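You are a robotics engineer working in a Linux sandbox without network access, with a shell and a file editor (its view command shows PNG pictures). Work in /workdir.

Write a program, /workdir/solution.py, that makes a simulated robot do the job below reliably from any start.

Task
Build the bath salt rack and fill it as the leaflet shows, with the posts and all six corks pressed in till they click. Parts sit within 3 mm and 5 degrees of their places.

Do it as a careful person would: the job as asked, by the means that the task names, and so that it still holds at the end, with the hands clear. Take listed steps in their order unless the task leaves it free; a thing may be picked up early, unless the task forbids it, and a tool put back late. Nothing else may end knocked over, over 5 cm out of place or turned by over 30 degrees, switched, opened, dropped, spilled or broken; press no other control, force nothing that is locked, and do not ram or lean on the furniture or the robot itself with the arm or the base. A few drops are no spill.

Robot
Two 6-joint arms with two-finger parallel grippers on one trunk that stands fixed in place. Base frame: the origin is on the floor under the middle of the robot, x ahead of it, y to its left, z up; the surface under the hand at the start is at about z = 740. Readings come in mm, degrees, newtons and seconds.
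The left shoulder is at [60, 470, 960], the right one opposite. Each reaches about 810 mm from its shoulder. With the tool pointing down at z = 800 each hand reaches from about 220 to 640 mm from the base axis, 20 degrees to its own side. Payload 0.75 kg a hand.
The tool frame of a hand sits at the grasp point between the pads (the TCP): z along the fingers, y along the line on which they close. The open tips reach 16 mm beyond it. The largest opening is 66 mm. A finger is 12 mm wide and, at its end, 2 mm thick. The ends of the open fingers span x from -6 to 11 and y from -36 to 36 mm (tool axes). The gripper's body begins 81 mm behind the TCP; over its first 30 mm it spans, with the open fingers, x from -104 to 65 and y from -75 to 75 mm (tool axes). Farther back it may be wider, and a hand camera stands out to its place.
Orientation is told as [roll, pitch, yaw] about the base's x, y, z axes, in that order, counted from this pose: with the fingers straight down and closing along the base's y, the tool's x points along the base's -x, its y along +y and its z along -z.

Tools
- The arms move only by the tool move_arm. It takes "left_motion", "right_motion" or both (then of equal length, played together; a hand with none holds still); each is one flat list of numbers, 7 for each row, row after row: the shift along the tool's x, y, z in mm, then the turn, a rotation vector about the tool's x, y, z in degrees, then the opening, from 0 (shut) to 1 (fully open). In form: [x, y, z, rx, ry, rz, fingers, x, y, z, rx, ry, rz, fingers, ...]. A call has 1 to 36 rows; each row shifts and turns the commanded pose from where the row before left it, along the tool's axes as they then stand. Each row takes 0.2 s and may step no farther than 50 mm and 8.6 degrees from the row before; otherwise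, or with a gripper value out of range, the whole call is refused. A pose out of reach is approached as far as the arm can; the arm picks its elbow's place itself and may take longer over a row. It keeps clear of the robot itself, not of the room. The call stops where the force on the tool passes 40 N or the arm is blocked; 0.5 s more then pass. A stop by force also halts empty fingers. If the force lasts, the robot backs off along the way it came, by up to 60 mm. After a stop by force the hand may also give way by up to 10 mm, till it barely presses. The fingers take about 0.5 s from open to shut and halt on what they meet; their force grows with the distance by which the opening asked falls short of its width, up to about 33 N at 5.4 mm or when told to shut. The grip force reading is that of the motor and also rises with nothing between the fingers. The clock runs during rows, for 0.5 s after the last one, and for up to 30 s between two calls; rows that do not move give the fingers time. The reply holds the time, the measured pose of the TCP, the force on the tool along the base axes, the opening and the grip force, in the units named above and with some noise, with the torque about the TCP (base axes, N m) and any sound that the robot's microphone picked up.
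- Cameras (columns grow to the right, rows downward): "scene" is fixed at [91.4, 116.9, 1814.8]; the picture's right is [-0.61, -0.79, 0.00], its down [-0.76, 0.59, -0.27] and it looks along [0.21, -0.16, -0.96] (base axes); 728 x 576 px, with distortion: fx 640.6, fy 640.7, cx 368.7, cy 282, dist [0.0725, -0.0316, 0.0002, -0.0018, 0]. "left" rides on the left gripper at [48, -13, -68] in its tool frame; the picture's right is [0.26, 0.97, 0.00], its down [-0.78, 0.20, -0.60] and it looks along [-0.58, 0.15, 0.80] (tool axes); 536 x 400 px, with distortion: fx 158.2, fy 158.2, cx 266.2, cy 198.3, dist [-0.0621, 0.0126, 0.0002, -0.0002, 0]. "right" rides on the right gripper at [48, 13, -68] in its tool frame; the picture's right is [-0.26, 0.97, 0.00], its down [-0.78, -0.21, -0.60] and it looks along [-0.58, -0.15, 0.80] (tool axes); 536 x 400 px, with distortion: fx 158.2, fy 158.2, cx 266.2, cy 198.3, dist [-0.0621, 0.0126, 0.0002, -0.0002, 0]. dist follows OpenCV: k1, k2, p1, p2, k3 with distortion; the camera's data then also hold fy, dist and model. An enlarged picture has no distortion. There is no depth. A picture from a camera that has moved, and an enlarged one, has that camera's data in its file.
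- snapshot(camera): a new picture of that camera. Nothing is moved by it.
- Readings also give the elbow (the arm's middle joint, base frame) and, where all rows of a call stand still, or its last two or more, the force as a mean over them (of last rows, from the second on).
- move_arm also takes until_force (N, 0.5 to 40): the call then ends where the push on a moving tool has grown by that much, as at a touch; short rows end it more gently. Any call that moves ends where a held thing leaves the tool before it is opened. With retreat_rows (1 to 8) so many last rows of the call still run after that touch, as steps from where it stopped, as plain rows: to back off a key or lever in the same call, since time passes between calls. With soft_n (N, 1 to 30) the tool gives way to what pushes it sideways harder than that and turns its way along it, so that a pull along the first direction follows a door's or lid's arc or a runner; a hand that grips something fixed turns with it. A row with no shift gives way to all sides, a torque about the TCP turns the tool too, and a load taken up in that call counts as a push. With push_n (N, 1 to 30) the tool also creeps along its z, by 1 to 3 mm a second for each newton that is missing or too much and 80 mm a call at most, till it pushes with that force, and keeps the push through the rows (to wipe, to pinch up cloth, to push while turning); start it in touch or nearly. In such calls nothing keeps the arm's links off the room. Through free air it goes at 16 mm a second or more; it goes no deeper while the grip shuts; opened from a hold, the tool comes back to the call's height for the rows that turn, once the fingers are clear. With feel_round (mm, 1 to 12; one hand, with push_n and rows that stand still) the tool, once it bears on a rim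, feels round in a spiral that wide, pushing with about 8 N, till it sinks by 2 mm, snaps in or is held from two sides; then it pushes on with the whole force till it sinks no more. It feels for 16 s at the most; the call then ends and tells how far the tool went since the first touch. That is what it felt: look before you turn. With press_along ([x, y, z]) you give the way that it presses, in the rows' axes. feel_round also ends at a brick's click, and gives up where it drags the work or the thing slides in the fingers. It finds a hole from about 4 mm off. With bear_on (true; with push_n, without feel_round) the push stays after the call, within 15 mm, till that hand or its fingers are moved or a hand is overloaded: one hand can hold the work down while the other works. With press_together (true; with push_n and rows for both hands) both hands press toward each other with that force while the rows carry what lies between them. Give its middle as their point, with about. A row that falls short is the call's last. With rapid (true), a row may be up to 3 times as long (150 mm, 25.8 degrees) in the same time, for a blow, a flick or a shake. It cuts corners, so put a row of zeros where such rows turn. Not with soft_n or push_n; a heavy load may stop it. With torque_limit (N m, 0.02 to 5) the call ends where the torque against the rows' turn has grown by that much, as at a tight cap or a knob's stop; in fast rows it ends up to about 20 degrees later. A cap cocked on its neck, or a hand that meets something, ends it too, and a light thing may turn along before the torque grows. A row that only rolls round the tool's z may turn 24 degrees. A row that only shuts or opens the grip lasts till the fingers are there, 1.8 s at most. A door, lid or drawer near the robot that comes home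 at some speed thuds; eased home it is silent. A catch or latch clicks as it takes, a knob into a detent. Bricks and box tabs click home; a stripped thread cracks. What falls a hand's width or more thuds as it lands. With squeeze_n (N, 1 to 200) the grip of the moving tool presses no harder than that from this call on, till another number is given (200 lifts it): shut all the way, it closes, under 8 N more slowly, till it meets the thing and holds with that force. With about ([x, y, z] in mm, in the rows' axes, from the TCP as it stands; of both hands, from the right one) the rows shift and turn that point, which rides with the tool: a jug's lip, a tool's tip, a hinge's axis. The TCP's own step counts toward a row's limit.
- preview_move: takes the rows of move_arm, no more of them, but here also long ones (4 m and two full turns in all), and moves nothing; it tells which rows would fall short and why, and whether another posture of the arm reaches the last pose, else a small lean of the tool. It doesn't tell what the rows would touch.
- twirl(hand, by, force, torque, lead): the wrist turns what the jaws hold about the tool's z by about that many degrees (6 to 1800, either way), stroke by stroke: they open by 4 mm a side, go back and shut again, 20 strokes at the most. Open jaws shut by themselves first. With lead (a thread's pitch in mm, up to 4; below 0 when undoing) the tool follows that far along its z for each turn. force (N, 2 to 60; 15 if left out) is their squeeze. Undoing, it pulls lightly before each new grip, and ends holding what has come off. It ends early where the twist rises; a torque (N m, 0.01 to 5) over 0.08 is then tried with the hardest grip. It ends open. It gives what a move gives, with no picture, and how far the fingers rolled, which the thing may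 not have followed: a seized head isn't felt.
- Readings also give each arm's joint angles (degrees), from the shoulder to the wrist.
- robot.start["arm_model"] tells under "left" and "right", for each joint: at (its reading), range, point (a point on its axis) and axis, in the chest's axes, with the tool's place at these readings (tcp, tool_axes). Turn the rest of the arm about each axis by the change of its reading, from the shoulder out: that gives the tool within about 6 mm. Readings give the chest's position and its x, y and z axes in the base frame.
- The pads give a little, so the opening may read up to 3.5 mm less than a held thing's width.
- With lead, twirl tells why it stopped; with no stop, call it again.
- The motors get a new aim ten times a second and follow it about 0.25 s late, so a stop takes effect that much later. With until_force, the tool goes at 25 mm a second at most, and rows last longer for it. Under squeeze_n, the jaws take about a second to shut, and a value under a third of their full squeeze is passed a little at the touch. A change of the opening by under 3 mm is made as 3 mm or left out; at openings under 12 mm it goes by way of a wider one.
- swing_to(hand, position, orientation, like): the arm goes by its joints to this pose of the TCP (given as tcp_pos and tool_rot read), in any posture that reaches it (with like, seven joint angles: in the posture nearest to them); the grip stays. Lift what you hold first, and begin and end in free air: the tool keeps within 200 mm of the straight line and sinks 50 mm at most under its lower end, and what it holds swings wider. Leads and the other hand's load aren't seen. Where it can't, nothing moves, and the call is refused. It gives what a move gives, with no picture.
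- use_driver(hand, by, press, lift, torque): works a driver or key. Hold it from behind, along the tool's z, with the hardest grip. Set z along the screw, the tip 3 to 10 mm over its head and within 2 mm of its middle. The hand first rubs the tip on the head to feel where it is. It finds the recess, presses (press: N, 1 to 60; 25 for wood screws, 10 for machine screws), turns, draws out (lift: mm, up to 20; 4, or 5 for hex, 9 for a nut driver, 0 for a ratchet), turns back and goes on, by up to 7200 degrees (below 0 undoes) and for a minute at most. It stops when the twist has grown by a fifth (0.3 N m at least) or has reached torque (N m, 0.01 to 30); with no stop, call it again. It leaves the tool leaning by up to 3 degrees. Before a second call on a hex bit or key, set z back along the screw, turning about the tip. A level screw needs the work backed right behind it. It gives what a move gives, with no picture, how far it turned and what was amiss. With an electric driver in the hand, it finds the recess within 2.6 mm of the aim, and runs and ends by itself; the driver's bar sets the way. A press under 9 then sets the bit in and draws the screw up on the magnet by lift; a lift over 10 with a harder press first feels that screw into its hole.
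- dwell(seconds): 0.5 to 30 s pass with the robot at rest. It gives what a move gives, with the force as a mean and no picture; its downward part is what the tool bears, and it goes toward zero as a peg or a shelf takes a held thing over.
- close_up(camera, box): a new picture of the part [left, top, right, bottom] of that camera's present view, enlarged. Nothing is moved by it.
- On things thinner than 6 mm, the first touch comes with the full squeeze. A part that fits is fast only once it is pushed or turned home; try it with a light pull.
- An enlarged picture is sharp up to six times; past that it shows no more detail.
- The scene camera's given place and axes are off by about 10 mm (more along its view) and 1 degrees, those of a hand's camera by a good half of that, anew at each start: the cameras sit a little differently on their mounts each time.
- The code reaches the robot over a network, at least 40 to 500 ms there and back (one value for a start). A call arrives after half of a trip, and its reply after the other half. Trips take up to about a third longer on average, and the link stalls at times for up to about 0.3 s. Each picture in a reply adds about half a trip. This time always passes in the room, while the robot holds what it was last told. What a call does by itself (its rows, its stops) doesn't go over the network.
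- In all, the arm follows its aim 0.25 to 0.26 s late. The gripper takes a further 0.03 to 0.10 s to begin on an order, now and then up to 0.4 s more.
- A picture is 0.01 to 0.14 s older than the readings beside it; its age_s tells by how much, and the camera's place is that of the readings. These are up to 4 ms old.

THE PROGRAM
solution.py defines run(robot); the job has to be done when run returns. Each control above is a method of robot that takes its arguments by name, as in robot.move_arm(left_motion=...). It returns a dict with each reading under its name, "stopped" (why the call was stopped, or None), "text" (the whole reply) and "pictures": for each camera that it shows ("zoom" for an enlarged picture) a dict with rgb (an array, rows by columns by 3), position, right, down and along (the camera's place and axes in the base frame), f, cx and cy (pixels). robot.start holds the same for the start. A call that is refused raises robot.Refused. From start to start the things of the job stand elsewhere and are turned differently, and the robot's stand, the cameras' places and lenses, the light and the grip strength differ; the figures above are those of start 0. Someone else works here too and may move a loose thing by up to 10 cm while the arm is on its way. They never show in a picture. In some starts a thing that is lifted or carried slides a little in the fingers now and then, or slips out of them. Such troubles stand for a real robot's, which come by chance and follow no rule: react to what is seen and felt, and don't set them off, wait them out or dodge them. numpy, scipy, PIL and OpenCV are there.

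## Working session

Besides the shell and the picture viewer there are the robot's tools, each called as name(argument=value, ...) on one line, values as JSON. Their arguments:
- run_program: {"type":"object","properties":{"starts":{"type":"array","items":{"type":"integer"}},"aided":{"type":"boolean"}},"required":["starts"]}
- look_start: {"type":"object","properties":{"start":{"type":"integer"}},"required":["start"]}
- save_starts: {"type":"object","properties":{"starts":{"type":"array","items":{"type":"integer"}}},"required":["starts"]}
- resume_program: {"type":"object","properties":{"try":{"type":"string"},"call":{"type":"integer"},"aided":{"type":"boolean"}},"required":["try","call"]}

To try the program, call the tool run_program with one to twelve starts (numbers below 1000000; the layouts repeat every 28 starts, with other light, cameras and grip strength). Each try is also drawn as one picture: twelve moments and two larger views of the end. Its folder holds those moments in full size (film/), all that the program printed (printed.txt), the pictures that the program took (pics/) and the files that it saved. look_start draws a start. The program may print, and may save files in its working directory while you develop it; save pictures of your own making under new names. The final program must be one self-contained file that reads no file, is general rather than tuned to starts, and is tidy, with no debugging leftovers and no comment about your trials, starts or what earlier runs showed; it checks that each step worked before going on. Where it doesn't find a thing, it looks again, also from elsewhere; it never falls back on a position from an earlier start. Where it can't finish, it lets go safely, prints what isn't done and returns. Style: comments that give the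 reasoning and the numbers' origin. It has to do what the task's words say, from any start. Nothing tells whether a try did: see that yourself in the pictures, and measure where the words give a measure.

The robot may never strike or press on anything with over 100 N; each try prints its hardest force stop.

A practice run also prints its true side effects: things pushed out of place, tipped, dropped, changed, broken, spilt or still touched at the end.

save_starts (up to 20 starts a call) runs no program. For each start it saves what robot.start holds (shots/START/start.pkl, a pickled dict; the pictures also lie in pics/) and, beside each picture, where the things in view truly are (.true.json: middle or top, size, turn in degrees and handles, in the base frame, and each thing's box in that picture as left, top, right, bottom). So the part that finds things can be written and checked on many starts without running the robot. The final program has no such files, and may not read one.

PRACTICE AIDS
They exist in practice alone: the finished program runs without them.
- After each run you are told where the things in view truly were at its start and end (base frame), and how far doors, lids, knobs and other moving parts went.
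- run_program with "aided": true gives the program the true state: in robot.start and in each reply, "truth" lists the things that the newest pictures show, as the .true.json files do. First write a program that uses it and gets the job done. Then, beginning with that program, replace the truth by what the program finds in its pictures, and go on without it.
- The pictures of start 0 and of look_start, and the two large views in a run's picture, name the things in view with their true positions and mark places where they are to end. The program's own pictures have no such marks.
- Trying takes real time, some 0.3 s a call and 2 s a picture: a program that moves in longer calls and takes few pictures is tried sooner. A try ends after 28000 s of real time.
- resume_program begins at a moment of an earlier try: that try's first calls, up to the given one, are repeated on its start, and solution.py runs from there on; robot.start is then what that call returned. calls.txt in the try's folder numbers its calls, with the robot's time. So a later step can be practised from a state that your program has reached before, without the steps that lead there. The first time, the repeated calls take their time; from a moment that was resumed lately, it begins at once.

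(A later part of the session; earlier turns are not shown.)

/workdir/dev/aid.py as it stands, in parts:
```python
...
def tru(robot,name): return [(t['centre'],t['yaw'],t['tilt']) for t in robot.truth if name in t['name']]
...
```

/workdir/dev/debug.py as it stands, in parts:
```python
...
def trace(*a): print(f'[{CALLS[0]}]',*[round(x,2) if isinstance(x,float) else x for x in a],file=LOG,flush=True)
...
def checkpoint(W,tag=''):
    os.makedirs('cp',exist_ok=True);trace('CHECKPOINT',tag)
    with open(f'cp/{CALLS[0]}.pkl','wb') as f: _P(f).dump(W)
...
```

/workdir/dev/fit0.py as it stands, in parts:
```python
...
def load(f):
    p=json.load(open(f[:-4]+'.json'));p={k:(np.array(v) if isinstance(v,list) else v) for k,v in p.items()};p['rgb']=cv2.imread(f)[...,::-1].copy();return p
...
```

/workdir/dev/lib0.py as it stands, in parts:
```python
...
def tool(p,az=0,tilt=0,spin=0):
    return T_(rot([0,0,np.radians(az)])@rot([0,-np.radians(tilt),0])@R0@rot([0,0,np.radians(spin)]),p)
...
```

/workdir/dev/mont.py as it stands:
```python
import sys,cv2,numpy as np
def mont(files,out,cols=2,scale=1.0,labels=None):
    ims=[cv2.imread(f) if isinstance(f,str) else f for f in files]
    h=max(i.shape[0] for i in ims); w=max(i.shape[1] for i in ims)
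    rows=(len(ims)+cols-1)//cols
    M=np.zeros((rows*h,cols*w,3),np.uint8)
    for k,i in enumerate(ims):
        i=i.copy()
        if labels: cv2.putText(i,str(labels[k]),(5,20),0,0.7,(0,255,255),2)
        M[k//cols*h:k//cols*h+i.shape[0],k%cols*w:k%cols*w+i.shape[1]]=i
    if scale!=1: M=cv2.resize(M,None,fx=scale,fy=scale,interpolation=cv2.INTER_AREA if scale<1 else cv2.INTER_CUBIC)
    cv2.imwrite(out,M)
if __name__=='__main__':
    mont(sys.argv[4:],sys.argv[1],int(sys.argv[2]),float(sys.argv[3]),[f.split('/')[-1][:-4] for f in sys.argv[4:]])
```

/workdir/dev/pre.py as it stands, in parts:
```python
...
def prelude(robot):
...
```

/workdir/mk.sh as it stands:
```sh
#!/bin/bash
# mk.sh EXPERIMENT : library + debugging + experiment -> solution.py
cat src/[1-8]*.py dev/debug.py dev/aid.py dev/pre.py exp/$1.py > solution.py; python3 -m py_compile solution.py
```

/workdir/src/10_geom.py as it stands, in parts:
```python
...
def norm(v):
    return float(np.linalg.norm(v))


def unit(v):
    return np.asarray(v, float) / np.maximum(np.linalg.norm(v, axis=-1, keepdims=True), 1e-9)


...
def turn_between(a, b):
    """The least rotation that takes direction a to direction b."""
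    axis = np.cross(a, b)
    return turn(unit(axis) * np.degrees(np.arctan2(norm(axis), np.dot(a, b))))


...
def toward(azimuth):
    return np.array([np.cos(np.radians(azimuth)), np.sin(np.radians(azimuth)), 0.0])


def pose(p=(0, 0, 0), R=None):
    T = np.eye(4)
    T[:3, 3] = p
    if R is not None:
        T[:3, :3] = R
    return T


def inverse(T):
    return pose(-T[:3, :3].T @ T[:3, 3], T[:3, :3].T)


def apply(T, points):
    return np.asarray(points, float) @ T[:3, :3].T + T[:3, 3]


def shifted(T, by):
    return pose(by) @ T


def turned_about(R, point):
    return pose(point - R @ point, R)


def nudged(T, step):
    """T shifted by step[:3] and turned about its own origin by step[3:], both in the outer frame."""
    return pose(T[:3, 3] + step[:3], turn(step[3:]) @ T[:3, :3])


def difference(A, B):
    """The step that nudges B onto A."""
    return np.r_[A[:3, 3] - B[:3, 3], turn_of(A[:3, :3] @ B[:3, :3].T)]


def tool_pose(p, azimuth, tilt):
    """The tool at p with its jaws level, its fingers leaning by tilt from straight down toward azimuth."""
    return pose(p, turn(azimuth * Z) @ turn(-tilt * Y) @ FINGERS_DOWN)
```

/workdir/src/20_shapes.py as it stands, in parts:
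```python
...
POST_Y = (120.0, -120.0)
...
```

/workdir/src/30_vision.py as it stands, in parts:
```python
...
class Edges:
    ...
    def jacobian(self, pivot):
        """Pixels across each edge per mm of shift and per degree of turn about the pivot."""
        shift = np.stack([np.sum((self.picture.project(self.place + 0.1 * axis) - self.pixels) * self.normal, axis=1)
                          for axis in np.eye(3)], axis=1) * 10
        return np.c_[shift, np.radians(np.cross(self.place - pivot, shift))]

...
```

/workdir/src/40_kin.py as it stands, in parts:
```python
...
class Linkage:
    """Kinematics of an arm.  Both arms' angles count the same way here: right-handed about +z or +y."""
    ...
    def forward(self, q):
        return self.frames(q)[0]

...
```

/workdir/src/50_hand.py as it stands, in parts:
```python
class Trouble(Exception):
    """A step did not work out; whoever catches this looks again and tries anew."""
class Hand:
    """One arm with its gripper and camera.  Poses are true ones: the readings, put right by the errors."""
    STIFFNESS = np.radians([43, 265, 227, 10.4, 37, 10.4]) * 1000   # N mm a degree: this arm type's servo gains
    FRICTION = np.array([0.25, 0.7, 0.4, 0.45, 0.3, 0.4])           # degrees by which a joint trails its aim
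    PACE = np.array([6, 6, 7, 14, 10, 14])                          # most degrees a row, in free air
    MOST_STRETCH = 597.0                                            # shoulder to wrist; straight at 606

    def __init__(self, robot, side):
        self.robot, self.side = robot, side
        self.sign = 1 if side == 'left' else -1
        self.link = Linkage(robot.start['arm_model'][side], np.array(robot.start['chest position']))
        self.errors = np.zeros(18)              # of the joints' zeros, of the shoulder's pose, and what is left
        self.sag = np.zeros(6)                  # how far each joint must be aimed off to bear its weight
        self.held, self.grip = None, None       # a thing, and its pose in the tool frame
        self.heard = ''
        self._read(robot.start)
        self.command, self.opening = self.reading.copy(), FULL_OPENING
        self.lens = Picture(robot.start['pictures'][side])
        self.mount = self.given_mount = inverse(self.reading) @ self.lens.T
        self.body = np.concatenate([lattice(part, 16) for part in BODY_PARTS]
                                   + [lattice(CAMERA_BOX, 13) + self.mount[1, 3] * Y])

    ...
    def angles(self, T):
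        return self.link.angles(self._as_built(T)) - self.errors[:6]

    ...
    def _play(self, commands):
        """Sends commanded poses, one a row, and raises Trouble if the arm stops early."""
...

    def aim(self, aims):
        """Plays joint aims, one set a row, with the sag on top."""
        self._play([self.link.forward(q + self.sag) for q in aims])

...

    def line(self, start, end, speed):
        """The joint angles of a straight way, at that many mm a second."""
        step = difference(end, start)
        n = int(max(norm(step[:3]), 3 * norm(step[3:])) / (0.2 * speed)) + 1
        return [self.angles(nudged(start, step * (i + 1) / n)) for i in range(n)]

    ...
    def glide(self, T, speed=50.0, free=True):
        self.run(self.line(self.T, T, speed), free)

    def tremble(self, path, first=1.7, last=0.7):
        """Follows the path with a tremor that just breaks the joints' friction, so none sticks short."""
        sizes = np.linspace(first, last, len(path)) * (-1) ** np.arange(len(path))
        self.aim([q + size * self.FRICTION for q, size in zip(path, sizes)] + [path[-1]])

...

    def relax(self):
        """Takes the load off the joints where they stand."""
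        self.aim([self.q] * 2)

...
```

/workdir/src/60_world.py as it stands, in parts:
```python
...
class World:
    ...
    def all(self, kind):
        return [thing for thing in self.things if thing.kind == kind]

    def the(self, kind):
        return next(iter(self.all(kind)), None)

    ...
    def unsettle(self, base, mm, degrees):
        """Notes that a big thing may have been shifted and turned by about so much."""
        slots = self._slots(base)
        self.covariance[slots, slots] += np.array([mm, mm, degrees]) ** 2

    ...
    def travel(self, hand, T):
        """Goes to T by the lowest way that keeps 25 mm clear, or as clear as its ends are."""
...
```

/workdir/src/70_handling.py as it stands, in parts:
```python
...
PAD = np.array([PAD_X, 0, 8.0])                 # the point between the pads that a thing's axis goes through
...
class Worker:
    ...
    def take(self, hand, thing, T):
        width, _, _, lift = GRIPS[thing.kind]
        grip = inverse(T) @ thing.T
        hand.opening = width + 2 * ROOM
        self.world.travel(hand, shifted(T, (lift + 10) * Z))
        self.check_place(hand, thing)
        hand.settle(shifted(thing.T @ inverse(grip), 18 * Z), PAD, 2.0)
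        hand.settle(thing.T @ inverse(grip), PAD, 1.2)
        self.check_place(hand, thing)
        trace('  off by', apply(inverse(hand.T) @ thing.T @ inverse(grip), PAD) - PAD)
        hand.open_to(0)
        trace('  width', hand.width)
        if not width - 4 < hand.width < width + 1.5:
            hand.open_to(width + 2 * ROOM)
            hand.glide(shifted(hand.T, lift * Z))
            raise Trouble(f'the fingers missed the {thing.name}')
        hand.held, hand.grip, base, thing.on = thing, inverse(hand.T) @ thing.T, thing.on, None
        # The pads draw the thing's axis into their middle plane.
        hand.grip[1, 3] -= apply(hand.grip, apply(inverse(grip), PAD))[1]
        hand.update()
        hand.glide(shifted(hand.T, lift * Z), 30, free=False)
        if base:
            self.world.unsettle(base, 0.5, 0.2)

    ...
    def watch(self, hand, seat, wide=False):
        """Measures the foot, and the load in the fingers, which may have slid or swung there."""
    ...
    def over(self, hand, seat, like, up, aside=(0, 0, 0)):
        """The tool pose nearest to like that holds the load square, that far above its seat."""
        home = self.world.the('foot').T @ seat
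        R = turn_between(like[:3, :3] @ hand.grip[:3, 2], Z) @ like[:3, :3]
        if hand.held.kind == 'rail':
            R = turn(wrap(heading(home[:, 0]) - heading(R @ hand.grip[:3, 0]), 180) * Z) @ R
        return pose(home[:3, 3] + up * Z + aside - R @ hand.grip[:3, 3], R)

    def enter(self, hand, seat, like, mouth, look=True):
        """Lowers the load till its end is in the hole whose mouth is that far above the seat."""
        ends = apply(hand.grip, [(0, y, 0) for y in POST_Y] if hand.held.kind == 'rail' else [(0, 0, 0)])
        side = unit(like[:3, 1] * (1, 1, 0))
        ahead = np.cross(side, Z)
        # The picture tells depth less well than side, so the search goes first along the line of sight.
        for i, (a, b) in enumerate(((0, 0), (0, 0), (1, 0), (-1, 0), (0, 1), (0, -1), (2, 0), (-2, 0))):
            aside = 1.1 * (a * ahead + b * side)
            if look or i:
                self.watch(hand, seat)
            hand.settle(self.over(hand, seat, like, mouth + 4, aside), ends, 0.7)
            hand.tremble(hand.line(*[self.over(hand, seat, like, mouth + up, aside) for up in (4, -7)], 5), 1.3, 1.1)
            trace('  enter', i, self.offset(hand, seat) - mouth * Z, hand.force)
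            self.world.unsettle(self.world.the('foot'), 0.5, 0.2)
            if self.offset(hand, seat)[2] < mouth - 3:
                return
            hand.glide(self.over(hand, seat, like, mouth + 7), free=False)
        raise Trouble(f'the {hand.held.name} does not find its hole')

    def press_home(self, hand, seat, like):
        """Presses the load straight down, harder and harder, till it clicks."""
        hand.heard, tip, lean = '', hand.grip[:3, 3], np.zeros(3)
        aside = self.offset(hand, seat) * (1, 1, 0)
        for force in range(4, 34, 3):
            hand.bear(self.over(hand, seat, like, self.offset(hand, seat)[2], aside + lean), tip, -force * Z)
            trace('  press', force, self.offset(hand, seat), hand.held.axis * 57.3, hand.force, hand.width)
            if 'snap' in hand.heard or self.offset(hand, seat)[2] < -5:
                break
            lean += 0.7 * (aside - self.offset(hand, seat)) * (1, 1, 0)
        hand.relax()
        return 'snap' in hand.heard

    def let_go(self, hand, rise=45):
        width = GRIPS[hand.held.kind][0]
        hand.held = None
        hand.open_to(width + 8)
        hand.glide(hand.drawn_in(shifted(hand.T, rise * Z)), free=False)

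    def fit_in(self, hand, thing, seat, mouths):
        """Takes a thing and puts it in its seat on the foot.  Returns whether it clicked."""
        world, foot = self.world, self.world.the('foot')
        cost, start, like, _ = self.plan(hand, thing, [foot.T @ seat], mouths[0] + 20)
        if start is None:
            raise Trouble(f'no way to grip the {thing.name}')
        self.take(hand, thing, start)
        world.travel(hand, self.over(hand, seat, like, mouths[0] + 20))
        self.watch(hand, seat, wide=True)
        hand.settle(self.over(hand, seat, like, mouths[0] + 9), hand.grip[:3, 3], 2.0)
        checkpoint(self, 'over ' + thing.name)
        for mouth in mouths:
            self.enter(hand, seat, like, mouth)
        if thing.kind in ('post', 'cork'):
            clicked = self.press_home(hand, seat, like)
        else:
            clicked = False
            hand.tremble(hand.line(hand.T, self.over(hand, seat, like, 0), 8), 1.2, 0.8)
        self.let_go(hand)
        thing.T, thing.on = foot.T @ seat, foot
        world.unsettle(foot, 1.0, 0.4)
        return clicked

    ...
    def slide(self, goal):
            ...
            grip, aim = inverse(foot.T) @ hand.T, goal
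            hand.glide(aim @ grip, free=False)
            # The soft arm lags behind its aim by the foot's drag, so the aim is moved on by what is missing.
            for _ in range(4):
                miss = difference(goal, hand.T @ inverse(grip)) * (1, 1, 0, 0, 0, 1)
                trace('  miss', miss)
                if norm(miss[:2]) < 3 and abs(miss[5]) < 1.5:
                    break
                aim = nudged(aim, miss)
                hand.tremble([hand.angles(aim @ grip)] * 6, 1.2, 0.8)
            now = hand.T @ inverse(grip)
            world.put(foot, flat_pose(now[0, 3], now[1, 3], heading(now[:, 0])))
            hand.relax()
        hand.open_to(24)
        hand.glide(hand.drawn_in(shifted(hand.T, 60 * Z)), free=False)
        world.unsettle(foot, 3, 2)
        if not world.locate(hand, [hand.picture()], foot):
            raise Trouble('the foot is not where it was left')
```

```bash
cd /workdir && cat > dev/fr1.py <<'E'
exec(open('/workdir/dev/fit0.py').read())
for s in (24,11,25,8):
    rec,g=pickle.load(open(f'/workdir/runs/019_start{s}/rec.pkl','rb'))
    for side in ('left','right'):
        L=Linkage.__new__(Linkage);L.shoulder,L.upper,L.fore,L.hand=g[side]
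        r=[x for x in rec if x[0]==side];A,B=r[0::2],r[1::2]
        mid=np.array([(a[3]+b[3])/2 for a,b in zip(A,B)]);fr=np.array([(b[3]-a[3])/2*a[2] for a,b in zip(A,B)])
        lev=np.array([-L.jacobian(a[1],apply(L.forward(a[1]),(0,0,-110)))[2] for a in A])/100
        o=[]
        for j in range(6):
            M=np.c_[np.ones(len(A)),lev[:,j]] if j in (1,2,3,4) else np.ones((len(A),1))
            c=np.linalg.lstsq(M,mid[:,j],rcond=None)[0];e=(mid[:,j]-M@c).std()
            d=np.linalg.lstsq(np.abs(M),fr[:,j],rcond=None)[0];f=(fr[:,j]-np.abs(M)@d).std()
            o.append(f'j{j} {c} {e:.2f} | {d} {f:.2f}')
        print(s,side,' ; '.join(o))
        if s==11 and side=='right': print(np.c_[lev[:,1:5],mid,fr])
E
python3 dev/fr1.py
```

```text
24 left j0 [0.06] 0.15 | [0.13] 0.09 ; j1 [-1.11  0.31] 0.14 | [-0.02  0.17] 0.07 ; j2 [-0.09  0.11] 0.23 | [ 1.74 -0.46] 0.10 ; j3 [-0.59 -0.54] 0.26 | [-0.03  0.49] 0.25 ; j4 [-0.07  0.02] 0.17 | [0.19 0.11] 0.10 ; j5 [0.28] 0.26 | [0.15] 0.26
24 right j0 [-0.03] 0.15 | [0.05] 0.09 ; j1 [-0.82  0.27] 0.10 | [0.29 0.08] 0.09 ; j2 [ 1.   -0.31] 0.19 | [ 2.37 -0.67] 0.17 ; j3 [-0.14 -0.48] 0.51 | [ 0.25 -0.63] 0.15 ; j4 [0.06 0.47] 0.17 | [0.12 0.37] 0.16 ; j5 [-0.06] 0.43 | [0.01] 0.20
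11 left j0 [0.18] 0.12 | [0.1] 0.07 ; j1 [-1.23  0.33] 0.11 | [-0.14  0.19] 0.08 ; j2 [ 0.21 -0.03] 0.18 | [0.41 0.01] 0.09 ; j3 [-0.76  0.02] 0.36 | [ 0.18 -0.13] 0.14 ; j4 [0.12 0.2 ] 0.23 | [ 0.19 -0.12] 0.14 ; j5 [0.46] 0.38 | [0.17] 0.19
11 right j0 [0.01] 0.11 | [0.06] 0.08 ; j1 [-0.74  0.23] 0.06 | [0.08 0.14] 0.07 ; j2 [ 0.65 -0.15] 0.13 | [ 0.83 -0.15] 0.13 ; j3 [-0.31 -0.51] 0.30 | [ 0.3  -0.29] 0.15 ; j4 [0.14 0.32] 0.16 | [0.18 0.07] 0.14 ; j5 [0.11] 0.24 | [0.11] 0.20
[[ 4.13  3.01  0.07  0.18  0.01  0.35 -0.04  0.21  0.13 -0.08  0.15  0.61  0.25  0.18  0.3   0.13]
 [ 3.87  3.31  0.01  0.61  0.04  0.13  0.1  -0.25  0.19  0.18 -0.    0.6   0.4   0.52  0.2  -0.3 ]
 [ 2.78  2.67 -0.42 -0.26 -0.25 -0.07  0.16 -0.14  0.19 -0.23 -0.01  0.38  0.34  0.22  0.38  0.19]
 [ 2.79  3.15  0.08  0.44  0.12 -0.14  0.38 -0.69  0.02  0.44  0.16  0.54  0.66 -0.05 -0.12  0.4 ]
 [ 3.71  3.07  0.31  0.22  0.09  0.1   0.3  -0.69  0.2   0.56  0.18  0.54  0.28  0.15  0.33  0.26]
 [ 3.55  2.98 -0.1   0.06  0.08  0.13  0.23 -0.41 -0.04  0.15  0.1   0.64  0.43  0.25  0.14  0.24]
 [ 3.45  3.03  0.16  0.24  0.12  0.03  0.33 -0.58  0.22  0.35  0.07  0.5   0.33  0.12  0.17  0.05]
 [ 4.33  3.   -0.01  0.14  0.06  0.32  0.15 -0.58  0.12  0.29 -0.01  0.74  0.4   0.26  0.16  0.12]
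 [ 5.2   3.37 -0.2   0.38  0.    0.39  0.15 -0.27  0.47  0.08 -0.05  0.79  0.35  0.36  0.19  0.12]
 [ 5.14  3.32 -0.2   0.4  -0.02  0.47  0.03  0.    0.34 -0.17  0.11  0.83  0.33  0.06  0.09  0.29]
 [ 4.96  3.29  0.11  0.49 -0.03  0.28  0.33 -0.57  0.14  0.21 -0.01  0.84  0.43  0.51  0.16 -0.29]
 [ 5.5   3.3   0.4   0.26  0.12  0.52  0.22 -0.4   0.34 -0.01  0.03  0.95  0.49  0.25  0.08  0.22]
 [ 6.28  3.64 -0.07  0.66 -0.08  0.78 -0.06 -0.43  0.67 -0.05 -0.05  0.81  0.03  0.43  0.49 -0.12]
 [ 4.13  3.01  0.07  0.18 -0.17  0.23  0.03  0.37  0.23 -0.2   0.14  0.63  0.29  0.25  0.26  0.23]]
25 left j0 [0.07] 0.13 | [0.12] 0.06 ; j1 [-1.3   0.35] 0.12 | [0.35 0.08] 0.14 ; j2 [ 0.33 -0.03] 0.22 | [ 0.78 -0.16] 0.24 ; j3 [-0.45 -0.36] 0.23 | [0.1  0.44] 0.12 ; j4 [0.01 0.01] 0.20 | [0.18 0.22] 0.17 ; j5 [0.22] 0.31 | [0.02] 0.15
25 right j0 [0.15] 0.11 | [0.08] 0.10 ; j1 [-1.05  0.33] 0.19 | [-0.02  0.18] 0.08 ; j2 [ 2.   -0.58] 0.28 | [ 0.7 -0.1] 0.13 ; j3 [-0.6  -1.31] 0.47 | [0.01 0.47] 0.23 ; j4 [-0.1  0.3] 0.28 | [0.11 0.1 ] 0.13 ; j5 [0.34] 0.41 | [0.18] 0.23
8 left j0 [0.15] 0.19 | [0.04] 0.12 ; j1 [-1.07  0.33] 0.19 | [0.1  0.13] 0.11 ; j2 [ 0.64 -0.24] 0.33 | [0.31 0.02] 0.13 ; j3 [-0.66 -0.37] 0.28 | [ 0.24 -0.15] 0.13 ; j4 [ 0.17 -0.29] 0.26 | [0.19 0.33] 0.10 ; j5 [0.41] 0.36 | [0.02] 0.21
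8 right j0 [0.02] 0.11 | [0.04] 0.09 ; j1 [-0.44  0.17] 0.17 | [0.   0.16] 0.12 ; j2 [-0.07  0.07] 0.20 | [ 0.97 -0.19] 0.20 ; j3 [ 0.12 -0.59] 0.51 | [0.15 0.35] 0.21 ; j4 [0.03 0.22] 0.20 | [0.16 0.12] 0.12 ; j5 [-0.18] 0.42 | [0.04] 0.20
```

```bash
cd /workdir
python3 - <<'E'
import pickle,cv2,numpy as np
rows=[]
for s in (2,8,10,22):
    d=pickle.load(open(f'/workdir/runs/015_start{s}/sv.pkl','rb'))
    rows.append(np.hstack([d[k]['rgb'][...,::-1] for k in ('right0','corks0','corks1')]))
cv2.imwrite('/tmp/m.png',np.vstack(rows))
E
```

```text
Traceback (most recent call last):
  File "<stdin>", line 5, in <module>
ValueError: all the input array dimensions except for the concatenation axis must match exactly, but along dimension 0, the array at index 0 has size 400 and the array at index 1 has size 396
```

View /tmp/m.png

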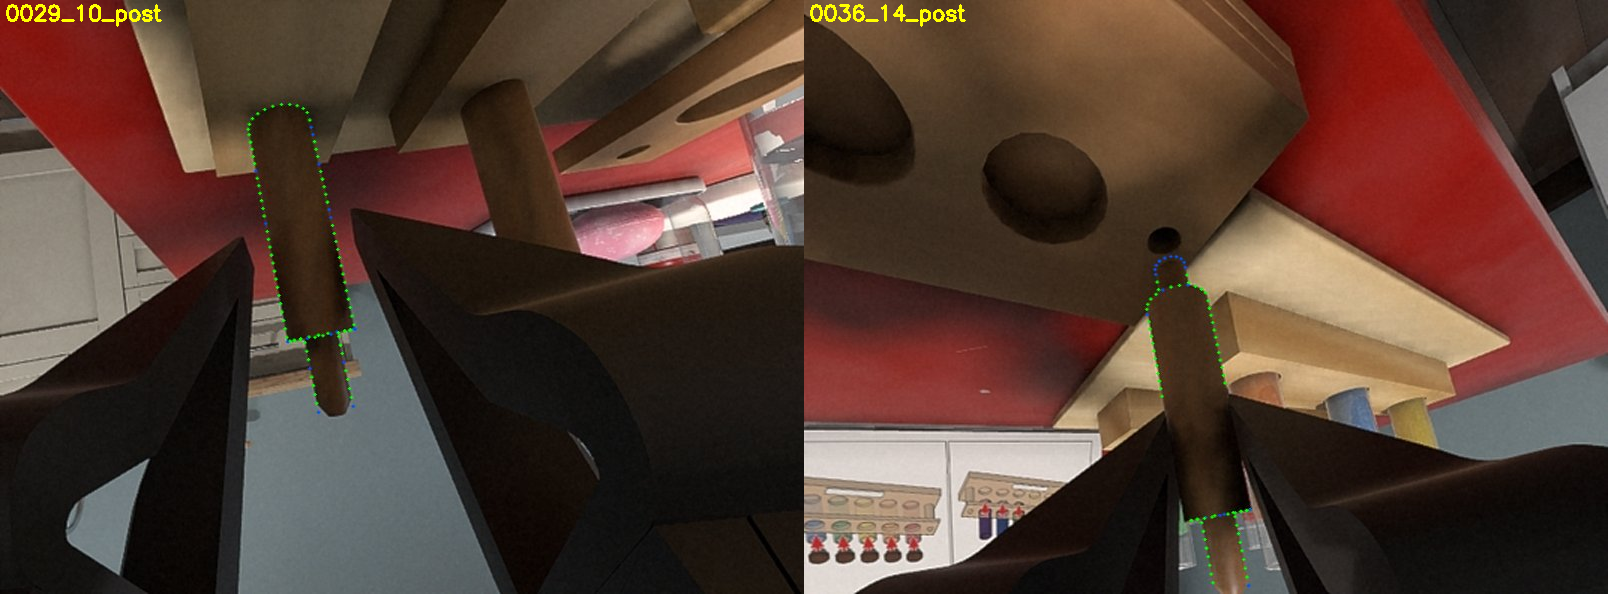

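```bash
cd /workdir && python3 - <<'E'
s=open('src/50_hand.py').read()
s=s.replace("""    FRICTION = np.array([0.25, 0.7, 0.4, 0.45, 0.3, 0.4])           # degrees by which a joint trails its aim
""","")
s=s.replace("self.sag = np.zeros(6)                  # how far each joint must be aimed off to bear its weight","self.trim = np.zeros(6)                 # how far each joint has lately had to be aimed off")
i=s.index("    def aim(self, aims):");j=s.index("    def line(self, start")
s=s[:i]+'''    # The next two were measured by coming to a dozen postures from both sides.  Only the shoulder's
    # figures change much: they grow with the lever of the gripper's weight.

    def _lever(self, q):
        return norm((apply(self.link.forward(q), -110 * Z) - self.link.shoulder)[:2])

    def friction(self, q):
        """The degrees by which each joint trails its aim."""
        return np.array([0.12, 0.05 + 0.0015 * self._lever(q), 0.35, 0.2, 0.2, 0.15])

    def sag(self, q):
        """The degrees by which each joint must be aimed off to come to rest at q."""
        return np.array([0, 0.95 - 0.0029 * self._lever(q), -0.15, 0.4, -0.15, -0.2]) + self.trim

    def give(self, q, point, force):
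        """The degrees by which each joint must be aimed off to bear with a force (N) at a point of the tool.

        Aiming the tool straight on instead would push sideways too, since the arm is softer some ways.
        """
        return self.link.jacobian(q, apply(self.link.forward(q), point))[:3].T @ force / self.STIFFNESS

    def aim(self, aims):
        """Plays joint aims, one set a row, with the sag on top."""
        self._play([self.link.forward(q + self.sag(q)) for q in aims])

    def _leads(self, path):
        """For each row, what friction takes from each joint, going by the way that it last moved."""
        last, way, leads = self.q, np.zeros(6), []
        for q in path:
            moves = np.abs(q - last) > 0.08
            way, last = np.where(moves, np.sign(q - last), way), np.where(moves, q, last)
            leads.append(way * self.friction(q))
        return np.array(leads)

    def run(self, path, free=True):
        """Follows joint angles, one set a row.  In free air the miss at the end goes into the trim."""
        aims = list(path + self._leads(path))
        # At the end the lead is taken back, so that nothing creeps while a picture is taken.
        self.aim(aims + [aims[-1]] * 2 + [path[-1]])
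        if free:
            self.trim += 0.4 * np.clip(path[-1] - self.q, -1, 1)

'''+s[j:]
i=s.index("    def tremble(self");j=s.index("    def relax(self)")
s=s[:i]+'''    def tremble(self, q):
        """Stays at q with a dying tremor that breaks the joints' friction, so that none sticks short."""
        self.aim([q + size * self.friction(q) for size in np.linspace(2.0, 0.8, 8) * (-1) ** np.arange(8)] + [q])

    def settle(self, T, points, within=1.5):
        """Goes to T and corrects until the points (tool frame) are that near their aims."""
        if norm(difference(T, self.T)[:3]) > 4:
            self.glide(T)
        q = self.angles(T)
        for _ in range(5):
            miss = apply(T, points) - apply(self.T, points)
            trace('    settle', miss.ravel(), difference(T, self.T)[3:], self.trim)
            if np.linalg.norm(miss * (1, 1, 0.7), axis=-1).max() < within:
                return
            self.tremble(q)
            self.trim += 0.5 * np.clip(q - self.q, -1, 1)
        trace('    settle', (apply(T, points) - apply(self.T, points)).ravel(), 'gave up')

    def rub(self, poses, point, force):
        """Goes through the poses, one a row, while a point of the tool bears down with that force (N)."""
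        path = [self.angles(T) for T in poses]
        leads = self._leads(path)
        leads[:, 1] = self.friction(path[-1])[1]        # the shoulder is to sink whenever it can
        self.aim([q + lead + self.give(q, point, -force * Z * min(1, (i + 1) / 4))
                  for i, (q, lead) in enumerate(zip(path, leads))])

    def bear(self, T, point, force):
        """Stays at T and lets the push of a point of the tool grow to that force (N), straight down."""
        q = self.angles(T)
        give = self.give(q, point, -force * Z)
        now = self.link.angles(self.command) - self.sag(q)
        goal = q + give + np.clip(give, -self.friction(q), self.friction(q))
        self.aim([now + (goal - now) * share for share in (0.35, 0.7, 1, 1)])

'''+s[j:]
open('src/50_hand.py','w').write(s)

s=open('src/70_handling.py').read()
i=s.index("    def enter(self");j=s.index("    def press_home(")
s=s[:i]+'''    def stirred(self, hand, seat, like, up, aside, pivot):
        """As over, with the load's end set aside; it swings there about the pivot's height, if there is one."""
        if pivot is None:
            return self.over(hand, seat, like, up, aside)
        centre = apply(self.world.the('foot').T @ seat, pivot * Z)
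        return turned_about(turn_between(-Z, aside - (pivot - up) * Z), centre) @ self.over(hand, seat, like, up)

    def enter(self, hand, seat, like, mouth, pivot=None):
        """Rubs the load's end on the rim in widening circles till it drops into the hole.

        The hole's mouth is that far above the seat.  The arm can't be aimed better than to a millimetre
        or two, and the holes leave less than one; a turn grows by 0.6 mm, so it can't skip the hole.
        """
        tip = hand.grip[:3, 3]
        hand.settle(self.over(hand, seat, like, mouth + 4), tip)
        shift, descent = np.zeros(3), [self.over(hand, seat, like, mouth + up) for up in (3, 2, 1, 0)]
        for inner, outer in ((0.6, 1.8), (1.8, 3.0), (3.0, 4.2)):
            circles = [radius * toward(60 * i) for i, radius in enumerate(np.linspace(inner, outer, 12))] + [0 * X]
            poses = [shifted(self.stirred(hand, seat, like, mouth - 1, aside, pivot), shift) for aside in circles]
            if hand.held.kind == 'rail':
                poses = [nudged(T, np.r_[0, 0, 0, 0, 0, 0.4 * outer * np.sin(0.7 * (i - 12))]) for i, T in enumerate(poses)]
            hand.rub(descent + poses, tip, 2.5)
            offset, descent = self.offset(hand, seat), []
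            trace('  enter', outer, offset - mouth * Z, hand.force)
            if offset[2] < mouth - (12 if hand.held.kind == 'rail' else 3):
                return True
            shift -= 0.6 * offset * (1, 1, 0)
        return False

    def sink(self, hand, seat, like, to):
        """Lets the load down its hole till it is that far above its seat."""
        heights = np.arange(self.offset(hand, seat)[2] - 2, to, -4.0)
        hand.run([hand.angles(self.over(hand, seat, like, up)) for up in np.r_[heights, to]], free=False)
        trace('  sunk', self.offset(hand, seat), hand.force)

'''+s[j:]
s=s.replace("""        for force in range(4, 34, 3):
            hand.bear(self.over(hand, seat, like, self.offset(hand, seat)[2], aside + lean), tip, -force * Z)""","""        for force in range(4, 34, 3):
            hand.bear(self.over(hand, seat, like, self.offset(hand, seat)[2], lean), tip, force)""")
s=s.replace("""        aside = self.offset(hand, seat) * (1, 1, 0)
""","").replace("lean += 0.7 * (aside - self.offset(hand, seat)) * (1, 1, 0)","lean -= 0.6 * self.offset(hand, seat) * (1, 1, 0)")
i=s.index("        world.travel(hand, self.over(hand, seat, like, mouths[0] + 20))");j=s.index("        self.let_go(hand)\n        thing.T")
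s=s[:i]+'''        for attempt in range(4):
            if thing.kind == 'rail':
                # Right under the hand the rail would hide the foot.
                world.travel(hand, self.over(hand, seat, like, mouths[0] + 25, -55 * unit(foot.T[:3, 0] * foot.T[0, 0])))
                self.watch(hand, seat, wide=True)
                hand.glide(self.over(hand, seat, like, mouths[0] + 15))
            else:
                if not attempt:
                    world.travel(hand, self.over(hand, seat, like, mouths[0] + 20))
                self.watch(hand, seat, wide=True)
                hand.settle(self.over(hand, seat, like, mouths[0] + 9), hand.grip[:3, 3], 3.0)
                self.watch(hand, seat)
            checkpoint(self, 'over ' + thing.name)
            if self.enter(hand, seat, like, mouths[0]):
                break
            world.unsettle(foot, 2.0, 1.0)
            hand.glide(shifted(hand.T, (mouths[0] + 20 - self.offset(hand, seat)[2]) * Z), 30, free=False)
        else:
            raise Trouble(f'the {thing.name} does not find its hole')
        if thing.kind == 'tube':
            self.sink(hand, seat, like, mouths[1] + 5)
            if not self.enter(hand, seat, like, mouths[1], pivot=mouths[0] - 5):
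                raise Trouble(f'the {thing.name} does not find its recess')
        self.sink(hand, seat, like, 0 if thing.kind in ('rail', 'tube') else min(2, self.offset(hand, seat)[2]))
        clicked = thing.kind in ('post', 'cork') and self.press_home(hand, seat, like)
'''+s[j:]
s=s.replace("world.unsettle(foot, 1.0, 0.4)\n        return clicked","world.unsettle(foot, 2.0, 0.8)\n        return clicked")
s=s.replace("hand.tremble([hand.angles(aim @ grip)] * 6, 1.2, 0.8)","hand.tremble(hand.angles(aim @ grip))").replace("aim = nudged(aim, miss)","aim = nudged(aim, 0.6 * miss)")
s=s.replace("hand.settle(thing.T @ inverse(grip), PAD, 1.2)","hand.settle(thing.T @ inverse(grip), PAD)").replace("18 * Z), PAD, 2.0)","18 * Z), PAD, 2.5)")
open('src/70_handling.py','w').write(s)
E
cat > exp/e16.py <<'E'
def body(robot):
    K,post,seat=prelude(robot);W=K.world;R,L=W.right,W.left;s=np.sign(seat[1,3])
    for post,y in zip(sorted(W.all('post'),key=lambda p:p.T[0,3]),POST_Y):
        trace('POST',K.fit_in(R,post,pose((0,s*y,8.5)),[11]),tru(robot,'post'),tru(robot,'foot'))
    checkpoint(K,'posts')
    K.fit_in(R,W.the('rail'),pose((0,0,74.5)),[18]);trace('RAIL',tru(robot,'rail'),tru(robot,'foot'))
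    W.travel(R,tool_pose([260,-500,1040],0,0))
    checkpoint(K,'rail')
    for t,y in zip(W.all('tube')[:3],(-90,-54,18)):
        K.fit_in(L,t,pose((0,s*y,11.5)),[73,8]);trace('TUBE',[t for t in tru(robot,'salt tube') if t[0][2]>803],tru(robot,'foot'))
    W.travel(L,tool_pose([260,500,1040],0,0))
    checkpoint(K,'tubes')
    for t,y in zip([c for c in W.all('cork') if c.on][:3],(18,-54,-90)):
        trace('CORK',K.fit_in(R,t,pose((0,s*y,110.5)),[11]),[t for t in tru(robot,'cork') if t[0][2]>800],tru(robot,'foot'))
E
./mk.sh e16
```

```text
(no output)
```

run_program(starts=[24,11,25], aided=true)

```text
start 24: the program ran to its end; ended at 313 s after 157 calls; force stops 0; side effects: salt orange is still touched; picture: runs/020_start24/film.png
truly, at the start (base frame, mm): salt rack foot middle [540.0, -60.0, 750.0], turned -90.0 degrees; rack rail middle [587.0, -355.0, 764.0], turned -90.0 degrees; salt tube middle [565.0, 218.0, 802.0], turned -90.0 degrees; salt tube middle [475.0, 138.0, 802.0], turned -90.0 degrees; salt tube middle [475.0, 298.0, 802.0], turned -90.0 degrees; salt tube middle [565.0, 138.0, 802.0], turned -90.0 degrees; salt tube middle [475.0, 218.0, 802.0], turned -90.0 degrees; salt tube middle [565.0, 298.0, 802.0], turned -90.0 degrees; rack post middle [450.0, -445.0, 792.0], turned -90.0 degrees; rack post middle [510.0, -445.0, 792.0], turned -90.0 degrees; tube cork middle [480.0, -253.0, 762.0], turned -120.0 degrees; tube cork middle [406.0, -315.0, 752.0], turned 88.0 degrees; tube cork middle [450.0, -375.0, 762.0], turned -90.0 degrees; tube cork middle [409.0, -197.0, 752.0], turned 146.0 degrees; tube cork middle [510.0, -315.0, 762.0], turned -90.0 degrees; tube cork middle [510.0, -375.0, 762.0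], turned -90.0 degrees
truly, at the end (base frame, mm): salt rack foot middle [431.0, -56.0, 750.0], turned -90.0 degrees; rack rail middle [432.0, -55.0, 820.0], turned -90.0 degrees; salt tube middle [431.0, -146.0, 807.0], turned 139.0 degrees; salt tube middle [185.0, -104.0, 805.0], turned 168.0 degrees; salt tube middle [475.0, 298.0, 802.0], turned -90.0 degrees; salt tube middle [565.0, 138.0, 802.0], turned -90.0 degrees; salt tube middle [475.0, 218.0, 802.0], turned -90.0 degrees; salt tube middle [565.0, 298.0, 802.0], turned -90.0 degrees; rack post middle [432.0, 64.0, 791.0], turned 29.0 degrees; rack post middle [430.0, -176.0, 791.0], turned -74.0 degrees; tube cork middle [480.0, -253.0, 762.0], turned -120.0 degrees; tube cork middle [406.0, -315.0, 752.0], turned 88.0 degrees; tube cork middle [450.0, -375.0, 762.0], turned -90.0 degrees; tube cork middle [408.0, -201.0, 752.0], turned 151.0 degrees; tube cork middle [510.0, -315.0, 762.0], turned -90.0 degrees; tube cork middle [510.0, -375.0, 762.0], turned -90.0 degrees
ended Trouble('the foot is not where it was')

start 11: the program ran to its end; ended at 342 s after 155 calls; force stops 0; side effects: salt yellow is still touched; picture: runs/020_start11/film.png
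truly, at the start (base frame, mm): salt rack foot middle [537.0, -9.0, 750.0], turned -81.0 degrees; rack rail middle [587.0, -305.0, 764.0], turned -90.0 degrees; salt tube middle [565.0, 285.0, 802.0], turned -90.0 degrees; salt tube middle [475.0, 205.0, 802.0], turned -90.0 degrees; salt tube middle [475.0, 365.0, 802.0], turned -90.0 degrees; salt tube middle [565.0, 205.0, 802.0], turned -90.0 degrees; salt tube middle [475.0, 285.0, 802.0], turned -90.0 degrees; salt tube middle [565.0, 365.0, 802.0], turned -90.0 degrees; rack post middle [450.0, -395.0, 792.0], turned -90.0 degrees; rack post middle [510.0, -395.0, 792.0], turned -90.0 degrees; tube cork middle [444.0, -137.0, 752.0], turned 104.0 degrees; tube cork middle [404.0, -265.0, 752.0], turned -81.0 degrees; tube cork middle [450.0, -325.0, 762.0], turned -90.0 degrees; tube cork middle [510.0, -205.0, 762.0], turned -90.0 degrees; tube cork middle [510.0, -265.0, 762.0], turned -90.0 degrees; tube cork middle [510.0, -325.0, 762.0], turned -90.0 degrees
truly, at the end (base frame, mm): salt rack foot middle [430.0, 9.0, 750.0], turned -92.0 degrees; rack rail middle [431.0, 9.0, 820.0], turned -92.0 degrees; salt tube middle [429.0, -82.0, 807.0], turned -166.0 degrees; salt tube middle [429.0, -45.0, 807.0], turned -151.0 degrees; salt tube middle [426.0, 28.0, 892.0], turned -111.0 degrees; salt tube middle [565.0, 205.0, 802.0], turned -90.0 degrees; salt tube middle [475.0, 285.0, 802.0], turned -90.0 degrees; salt tube middle [565.0, 365.0, 802.0], turned -90.0 degrees; rack post middle [434.0, 129.0, 791.0], turned 59.0 degrees; rack post middle [427.0, -111.0, 791.0], turned -167.0 degrees; tube cork middle [408.0, -142.0, 752.0], turned 165.0 degrees; tube cork middle [404.0, -265.0, 752.0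], turned -81.0 degrees; tube cork middle [449.0, -325.0, 762.0], turned -90.0 degrees; tube cork middle [509.0, -205.0, 762.0], turned -90.0 degrees; tube cork middle [509.0, -265.0, 762.0], turned -90.0 degrees; tube cork middle [509.0, -325.0, 762.0], turned -90.0 degrees
ended Trouble('the foot is not where it was')

start 25: the program ran to its end; ended at 300 s after 131 calls; force stops 0; side effects: salt red is still touched; picture: runs/020_start25/film.png
truly, at the start (base frame, mm): salt rack foot middle [544.0, -52.0, 750.0], turned -100.0 degrees; rack rail middle [587.0, -355.0, 764.0], turned -90.0 degrees; salt tube middle [553.0, 237.0, 802.0], turned -87.0 degrees; salt tube middle [467.0, 153.0, 802.0], turned -87.0 degrees; salt tube middle [460.0, 313.0, 802.0], turned -87.0 degrees; salt tube middle [557.0, 157.0, 802.0], turned -87.0 degrees; salt tube middle [463.0, 233.0, 802.0], turned -87.0 degrees; salt tube middle [550.0, 317.0, 802.0], turned -87.0 degrees; rack post middle [450.0, -445.0, 792.0], turned -90.0 degrees; rack post middle [510.0, -445.0, 792.0], turned -90.0 degrees; tube cork middle [450.0, -255.0, 762.0], turned -90.0 degrees; tube cork middle [410.0, -406.0, 752.0], turned 135.0 degrees; tube cork middle [510.0, -254.0, 762.0], turned -11.0 degrees; tube cork middle [423.0, -199.0, 752.0], turned -34.0 degrees; tube cork middle [404.0, -320.0, 752.0], turned -110.0 degrees; tube cork middle [510.0, -375.0, 762.0], turned -90.0 degrees
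truly, at the end (base frame, mm): salt rack foot middle [431.0, -44.0, 750.0], turned -91.0 degrees; rack rail middle [432.0, -44.0, 820.0], turned -91.0 degrees; salt tube middle [433.0, -132.0, 890.0], turned -91.0 degrees; salt tube middle [467.0, 153.0, 802.0], turned -87.0 degrees; salt tube middle [460.0, 313.0, 802.0], turned -87.0 degrees; salt tube middle [557.0, 157.0, 802.0], turned -87.0 degrees; salt tube middle [463.0, 233.0, 802.0], turned -87.0 degrees; salt tube middle [550.0, 317.0, 802.0], turned -87.0 degrees; rack post middle [434.0, 76.0, 791.0], turned -92.0 degrees; rack post middle [429.0, -164.0, 791.0], turned -167.0 degrees; tube cork middle [450.0, -255.0, 762.0], turned -90.0 degrees; tube cork middle [410.0, -406.0, 752.0], turned 135.0 degrees; tube cork middle [510.0, -254.0, 762.0], turned -11.0 degrees; tube cork middle [423.0, -199.0, 752.0], turned -34.0 degrees; tube cork middle [404.0, -320.0, 752.0], turned -110.0 degrees; tube cork middle [510.0, -375.0, 762.0], turned -90.0 degrees
ended Trouble('the foot is not where it was')
```

```bash
cd /workdir && for s in 24 11 25; do echo == $s; sed -n '/CHECKPOINT foot/,$p' runs/020_start$s/log.txt | grep  "enter\|sunk\|press\|Trouble\|ROBOT\|POST\|RAIL\|TUBE\|CORK\|Error" | cut -c1-150; done
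```

```text
== 24
[36]   enter 1.8 [-0.9 -2.2 -0.7] [ -7.3 -11.6   4.3]
[37]   enter 3.0 [-0.8 -0.7 -0.9] [-6.6 -9.5  3. ]
[38]   enter 4.2 [ 0.  -1.2 -0.8] [ -7.6 -12.1   4.9]
[46]   enter 1.8 [-3.1 -3.7 -7.2] [-3.8 -6.5  0.8]
[47]   sunk [ 0.4 -1.1  1.8] [-1.6 -2.7  0. ]
[48]   press 4 [-0.1 -1.1  1. ] [ 0.5 -0.  57.3] [ 5.9 10.   6.9] 14.3
[49]   press 7 [-0.6 -1.9  0.9] [ 0.9  0.1 57.3] [-1.  -3.2 10.2] 14.3
[50]   press 10 [-0.6 -2.   0.8] [ 0.9  0.2 57.3] [-0.9 -2.6 14.5] 14.3
[51]       ROBOT: heard: snap
[51]   press 13 [-1.4 -2.4 -0.3] [ 1.4  0.4 57.3] [-1.  -2.5 15.3] 14.3
[54] POST True [([432.0, 68.0, 791.0], 30.0, 0), ([509.0, -445.0, 792.0], -90.0, 0)] [([432.0, -52.0, 750.0], -90.0, 0)]
[70]   enter 1.8 [ 1.3 -2.8 -0.1] [-4.5 -3.1  6.1]
[71]   enter 3.0 [ 1.2 -0.4 -0.4] [-7.2 -4.   5.6]
[72]   enter 4.2 [-1.7 -2.8 -6. ] [-7.2 -3.9 -0.5]
[73]   sunk [ 0.7 -2.4  3.8] [-2.3 -1.6 -0.6]
[74]   press 4 [-0.1 -2.6  2.5] [-0.3  0.7 57.3] [1.4 2.8 1.9] 14.3
[75]   press 7 [-1.4 -4.   0.5] [-0.2  1.1 57.3] [ 0.3  1.4 10.1] 14.3
[76]       ROBOT: heard: snap
[76]   press 10 [-1.  -4.9 -0.8] [-0.1  1.6 57.3] [-7.5 -4.6 19.3] 14.3
[79] POST True [([432.0, 63.0, 791.0], 29.0, 0), ([430.0, -177.0, 791.0], -74.0, 0)] [([431.0, -57.0, 750.0], -90.0, 0)]
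[92]   enter 1.8 [-1.2 -3.9 -6. ] [-5.4 -5.8  1.1]
[93]   enter 3.0 [ -1.3  -1.8 -12.4] [-5.3 -4.9 -1.4]
[94]   sunk [ 0.  -0.9  0.6] [-5.2 -4.1 -0.9]
[96] RAIL [([431.0, -55.0, 820.0], -91.0, 0)] [([431.0, -55.0, 750.0], -91.0, 0)]
[119]   enter 1.8 [ -2.6   4.8 -15.9] [ 4.9 -8.7  1.7]
[120]   sunk [-2.1 -0.7 12.1] [ 3.7 -5.  -0.5]
[126]   enter 1.8 [-2.4  2.  -5.7] [-7.8 11.8  0.5]
[127]   sunk [ 0.  -0.9  4.3] [-0.2  1.7 -0.1]
[129] TUBE [([431.0, -146.0, 808.0], 139.0, 0)] [([431.0, -56.0, 750.0], -90.0, 0)]
[144]   enter 1.8 [-0.5 -1.6 -0.7] [ 6.5 -8.2 10.2]
[145]   enter 3.0 [-0.7 -0.2 -0.6] [ 6.8 -9.4  9.8]
[146]   enter 4.2 [ 0.3 -0.7 -1.1] [ 6.7 -9.4 10.1]
    K.fit_in(L,t,pose((0,s*y,11.5)),[73,8]);trace('TUBE',[t for t in tru(robot,'salt tube') if t[0][2]>803],tru(robot,'foot'))
    raise Trouble('the foot is not where it was')
<run_path>.Trouble: the foot is not where it was
== 11
[41]   enter 1.8 [-1.4 -2.7 -9.6] [-4.5 -4.6  2.8]
[42]   sunk [ 0.8 -0.2  2.1] [ 5.5  4.9 -2.7]
[43]   press 4 [ 0.3 -0.9  1.2] [-0.4  0.5 57.3] [5.4 7.9 4.3] 14.4
[44]   press 7 [ 0.2 -1.6  0.8] [-0.8  1.  57.3] [-0.4  0.5 11.1] 14.4
[45]       ROBOT: heard: snap
[45]   press 10 [ 0.6 -1.6  0.2] [-0.9  1.3 57.3] [-1.1 -0.2 14.1] 14.4
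[48] POST True [([433.0, 128.0, 791.0], 60.0, 0), ([509.0, -395.0, 792.0], -90.0, 0)] [([431.0, 8.0, 750.0], -91.0, 0)]
[65]   enter 1.8 [-0.1  1.6  0.2] [-3.8 -5.3  4.4]
[66]   enter 3.0 [-0.5  1.   0.2] [-2.1 -4.3  4.7]
[67]   enter 4.2 [-1.7 -1.7 -3.1] [-4.9 -6.6  2.8]
[68]   sunk [ 1.4 -0.1  2.7] [ 1.2  0.4 -0.5]
[69]   press 4 [-0.7 -0.6  1.2] [ 0.5 -0.2 57.3] [2.5 3.  4.5] 14.4
[70]   press 7 [-0.8 -0.4  0.8] [ 0.7 -0.3 57.3] [-0.2 -0.6 12.5] 14.4
[71]       ROBOT: heard: snap
[71]   press 10 [-1.6  0.1 -0.5] [ 1.  -0.5 57.3] [ 0.4 -2.1 15. ] 14.4
[74] POST True [([433.0, 128.0, 791.0], 60.0, 0), ([429.0, -112.0, 791.0], -167.0, 0)] [([431.0, 8.0, 750.0], -91.0, 0)]
[90]   enter 1.8 [ -1.   -3.8 -10.4] [-7.2 -6.9 -0.6]
[91]   enter 3.0 [ -1.   -2.  -11.7] [-6.3 -8.6 -1.6]
[92]   enter 4.2 [ -0.9  -1.4 -12.3] [-8.7 -8.9 -1.8]
[93]   sunk [ 0.4 -0.1 -0.3] [0.4 0.4 0. ]
[95] RAIL [([431.0, 9.0, 820.0], -91.0, 0)] [([431.0, 8.0, 750.0], -91.0, 0)]
[118]   enter 1.8 [ -2.5   3.4 -12.4] [ 3.2 -6.4  2.2]
[119]   sunk [-0.7  1.9 12.1] [-4.4  5.8 -2.5]
[121]   enter 1.8 [-3.3  2.3 -6.9] [-7.   8.2 -0.1]
[122]   sunk [-0.5 -0.9  0.8] [-2.2  1.8 -1.9]
[124] TUBE [([429.0, -82.0, 808.0], -166.0, 0)] [([430.0, 9.0, 750.0], -92.0, 0)]
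[138]   enter 1.8 [ -0.8   3.2 -10.8] [-1.8 -0.6 -0.2]
[139]   sunk [-0.2  0.1 13.1] [-4.3  4.9 -2.3]
[140]   enter 1.8 [-1.9  3.  -6.5] [-7.7  9.9 -0.9]
[141]   sunk [ 0.4 -0.3  1.3] [-3.   5.  -1.5]
[143] TUBE [([429.0, -82.0, 807.0], -166.0, 0), ([429.0, -45.0, 807.0], -151.0, 0)] [([430.0, 9.0, 750.0], -92.0, 0)]
    K.fit_in(L,t,pose((0,s*y,11.5)),[73,8]);trace('TUBE',[t for t in tru(robot,'salt tube') if t[0][2]>803],tru(robot,'foot'))
    raise Trouble('the foot is not where it was')
<run_path>.Trouble: the foot is not where it was
== 25
[42]   enter 1.8 [ 2.5 -0.1 -1.3] [-4.5 -9.6  5.2]
[43]   enter 3.0 [ 1.3 -1.1 -1.9] [-5.1 -9.9  7.1]
[44]   enter 4.2 [-0.4 -1.6 -2.4] [ -6.9 -11.2   7.7]
[56]   enter 1.8 [ 0.5 -1.5 -0.4] [ -6.9 -10.5   5. ]
[57]   enter 3.0 [ 1.1 -0.9 -0.6] [ -5.8 -10.5   4.2]
[58]   enter 4.2 [-1.8 -2.7 -7.1] [-1.6 -2.4  1.1]
[59]   sunk [ 1.2 -0.3  2.2] [-2.  -3.3 -0.9]
[60]   press 4 [-1.1 -1.1  0.2] [ 0.3  0.3 57.3] [6.3 9.7 7. ] 14.3
[61]   press 7 [-1.3 -1.4  0.1] [ 0.7  0.4 57.3] [-3.3 -3.7 10. ] 14.3
[62]       ROBOT: heard: snap
[62]   press 10 [-1.1 -0.8 -1.1] [ 1.1  0.3 57.3] [-2.2 -2.8 13.8] 14.3
[65] POST True [([434.0, 76.0, 791.0], -91.0, 0), ([510.0, -445.0, 792.0], -90.0, 0)] [([433.0, -44.0, 750.0], -91.0, 0)]
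[80]   enter 1.8 [0.9 0.2 0. ] [ 0.5 -0.5  7.4]
[81]   enter 3.0 [ 0.4 -1.2 -0.2] [-0.7 -2.9  4.5]
[82]   enter 4.2 [ 1.5 -1.  -0.8] [-2.9 -5.4  4. ]
[89]   enter 1.8 [-3.9 -1.7 -5.3] [-4.4 -3.8  0.5]
[90]   sunk [ 0.8 -0.1  3.2] [ 0.7  0.7 -0.7]
[91]   press 4 [-1.9 -1.2  0.8] [ 0.5 -0.3 57.3] [4.9 4.8 2.7] 14.3
[92]   press 7 [-2.1 -1.2  0.4] [ 0.7 -0.3 57.3] [-0.7 -2.1 12.2] 14.3
[93]       ROBOT: heard: snap
[93]   press 10 [-1.9 -0.5 -0.7] [ 1.  -0.3 57.3] [-0.2 -1.5 13.6] 14.3
[96] POST True [([434.0, 75.0, 791.0], -91.0, 0), ([431.0, -165.0, 791.0], -167.0, 0)] [([433.0, -45.0, 750.0], -91.0, 0)]
[110]   enter 1.8 [ -2.1  -3.4 -11.1] [-3.5 -3.3 -2. ]
[111]   enter 3.0 [ -1.6  -2.3 -13.4] [-3.2 -3.7 -1.7]
[112]   sunk [-0.2 -0.7 -0.6] [4.7 5.3 2.4]
[114] RAIL [([432.0, -44.0, 820.0], -91.0, 0)] [([431.0, -44.0, 750.0], -91.0, 0)]
    K.fit_in(L,t,pose((0,s*y,11.5)),[73,8]);trace('TUBE',[t for t in tru(robot,'salt tube') if t[0][2]>803],tru(robot,'foot'))
    raise Trouble('the foot is not where it was')
<run_path>.Trouble: the foot is not where it was
```

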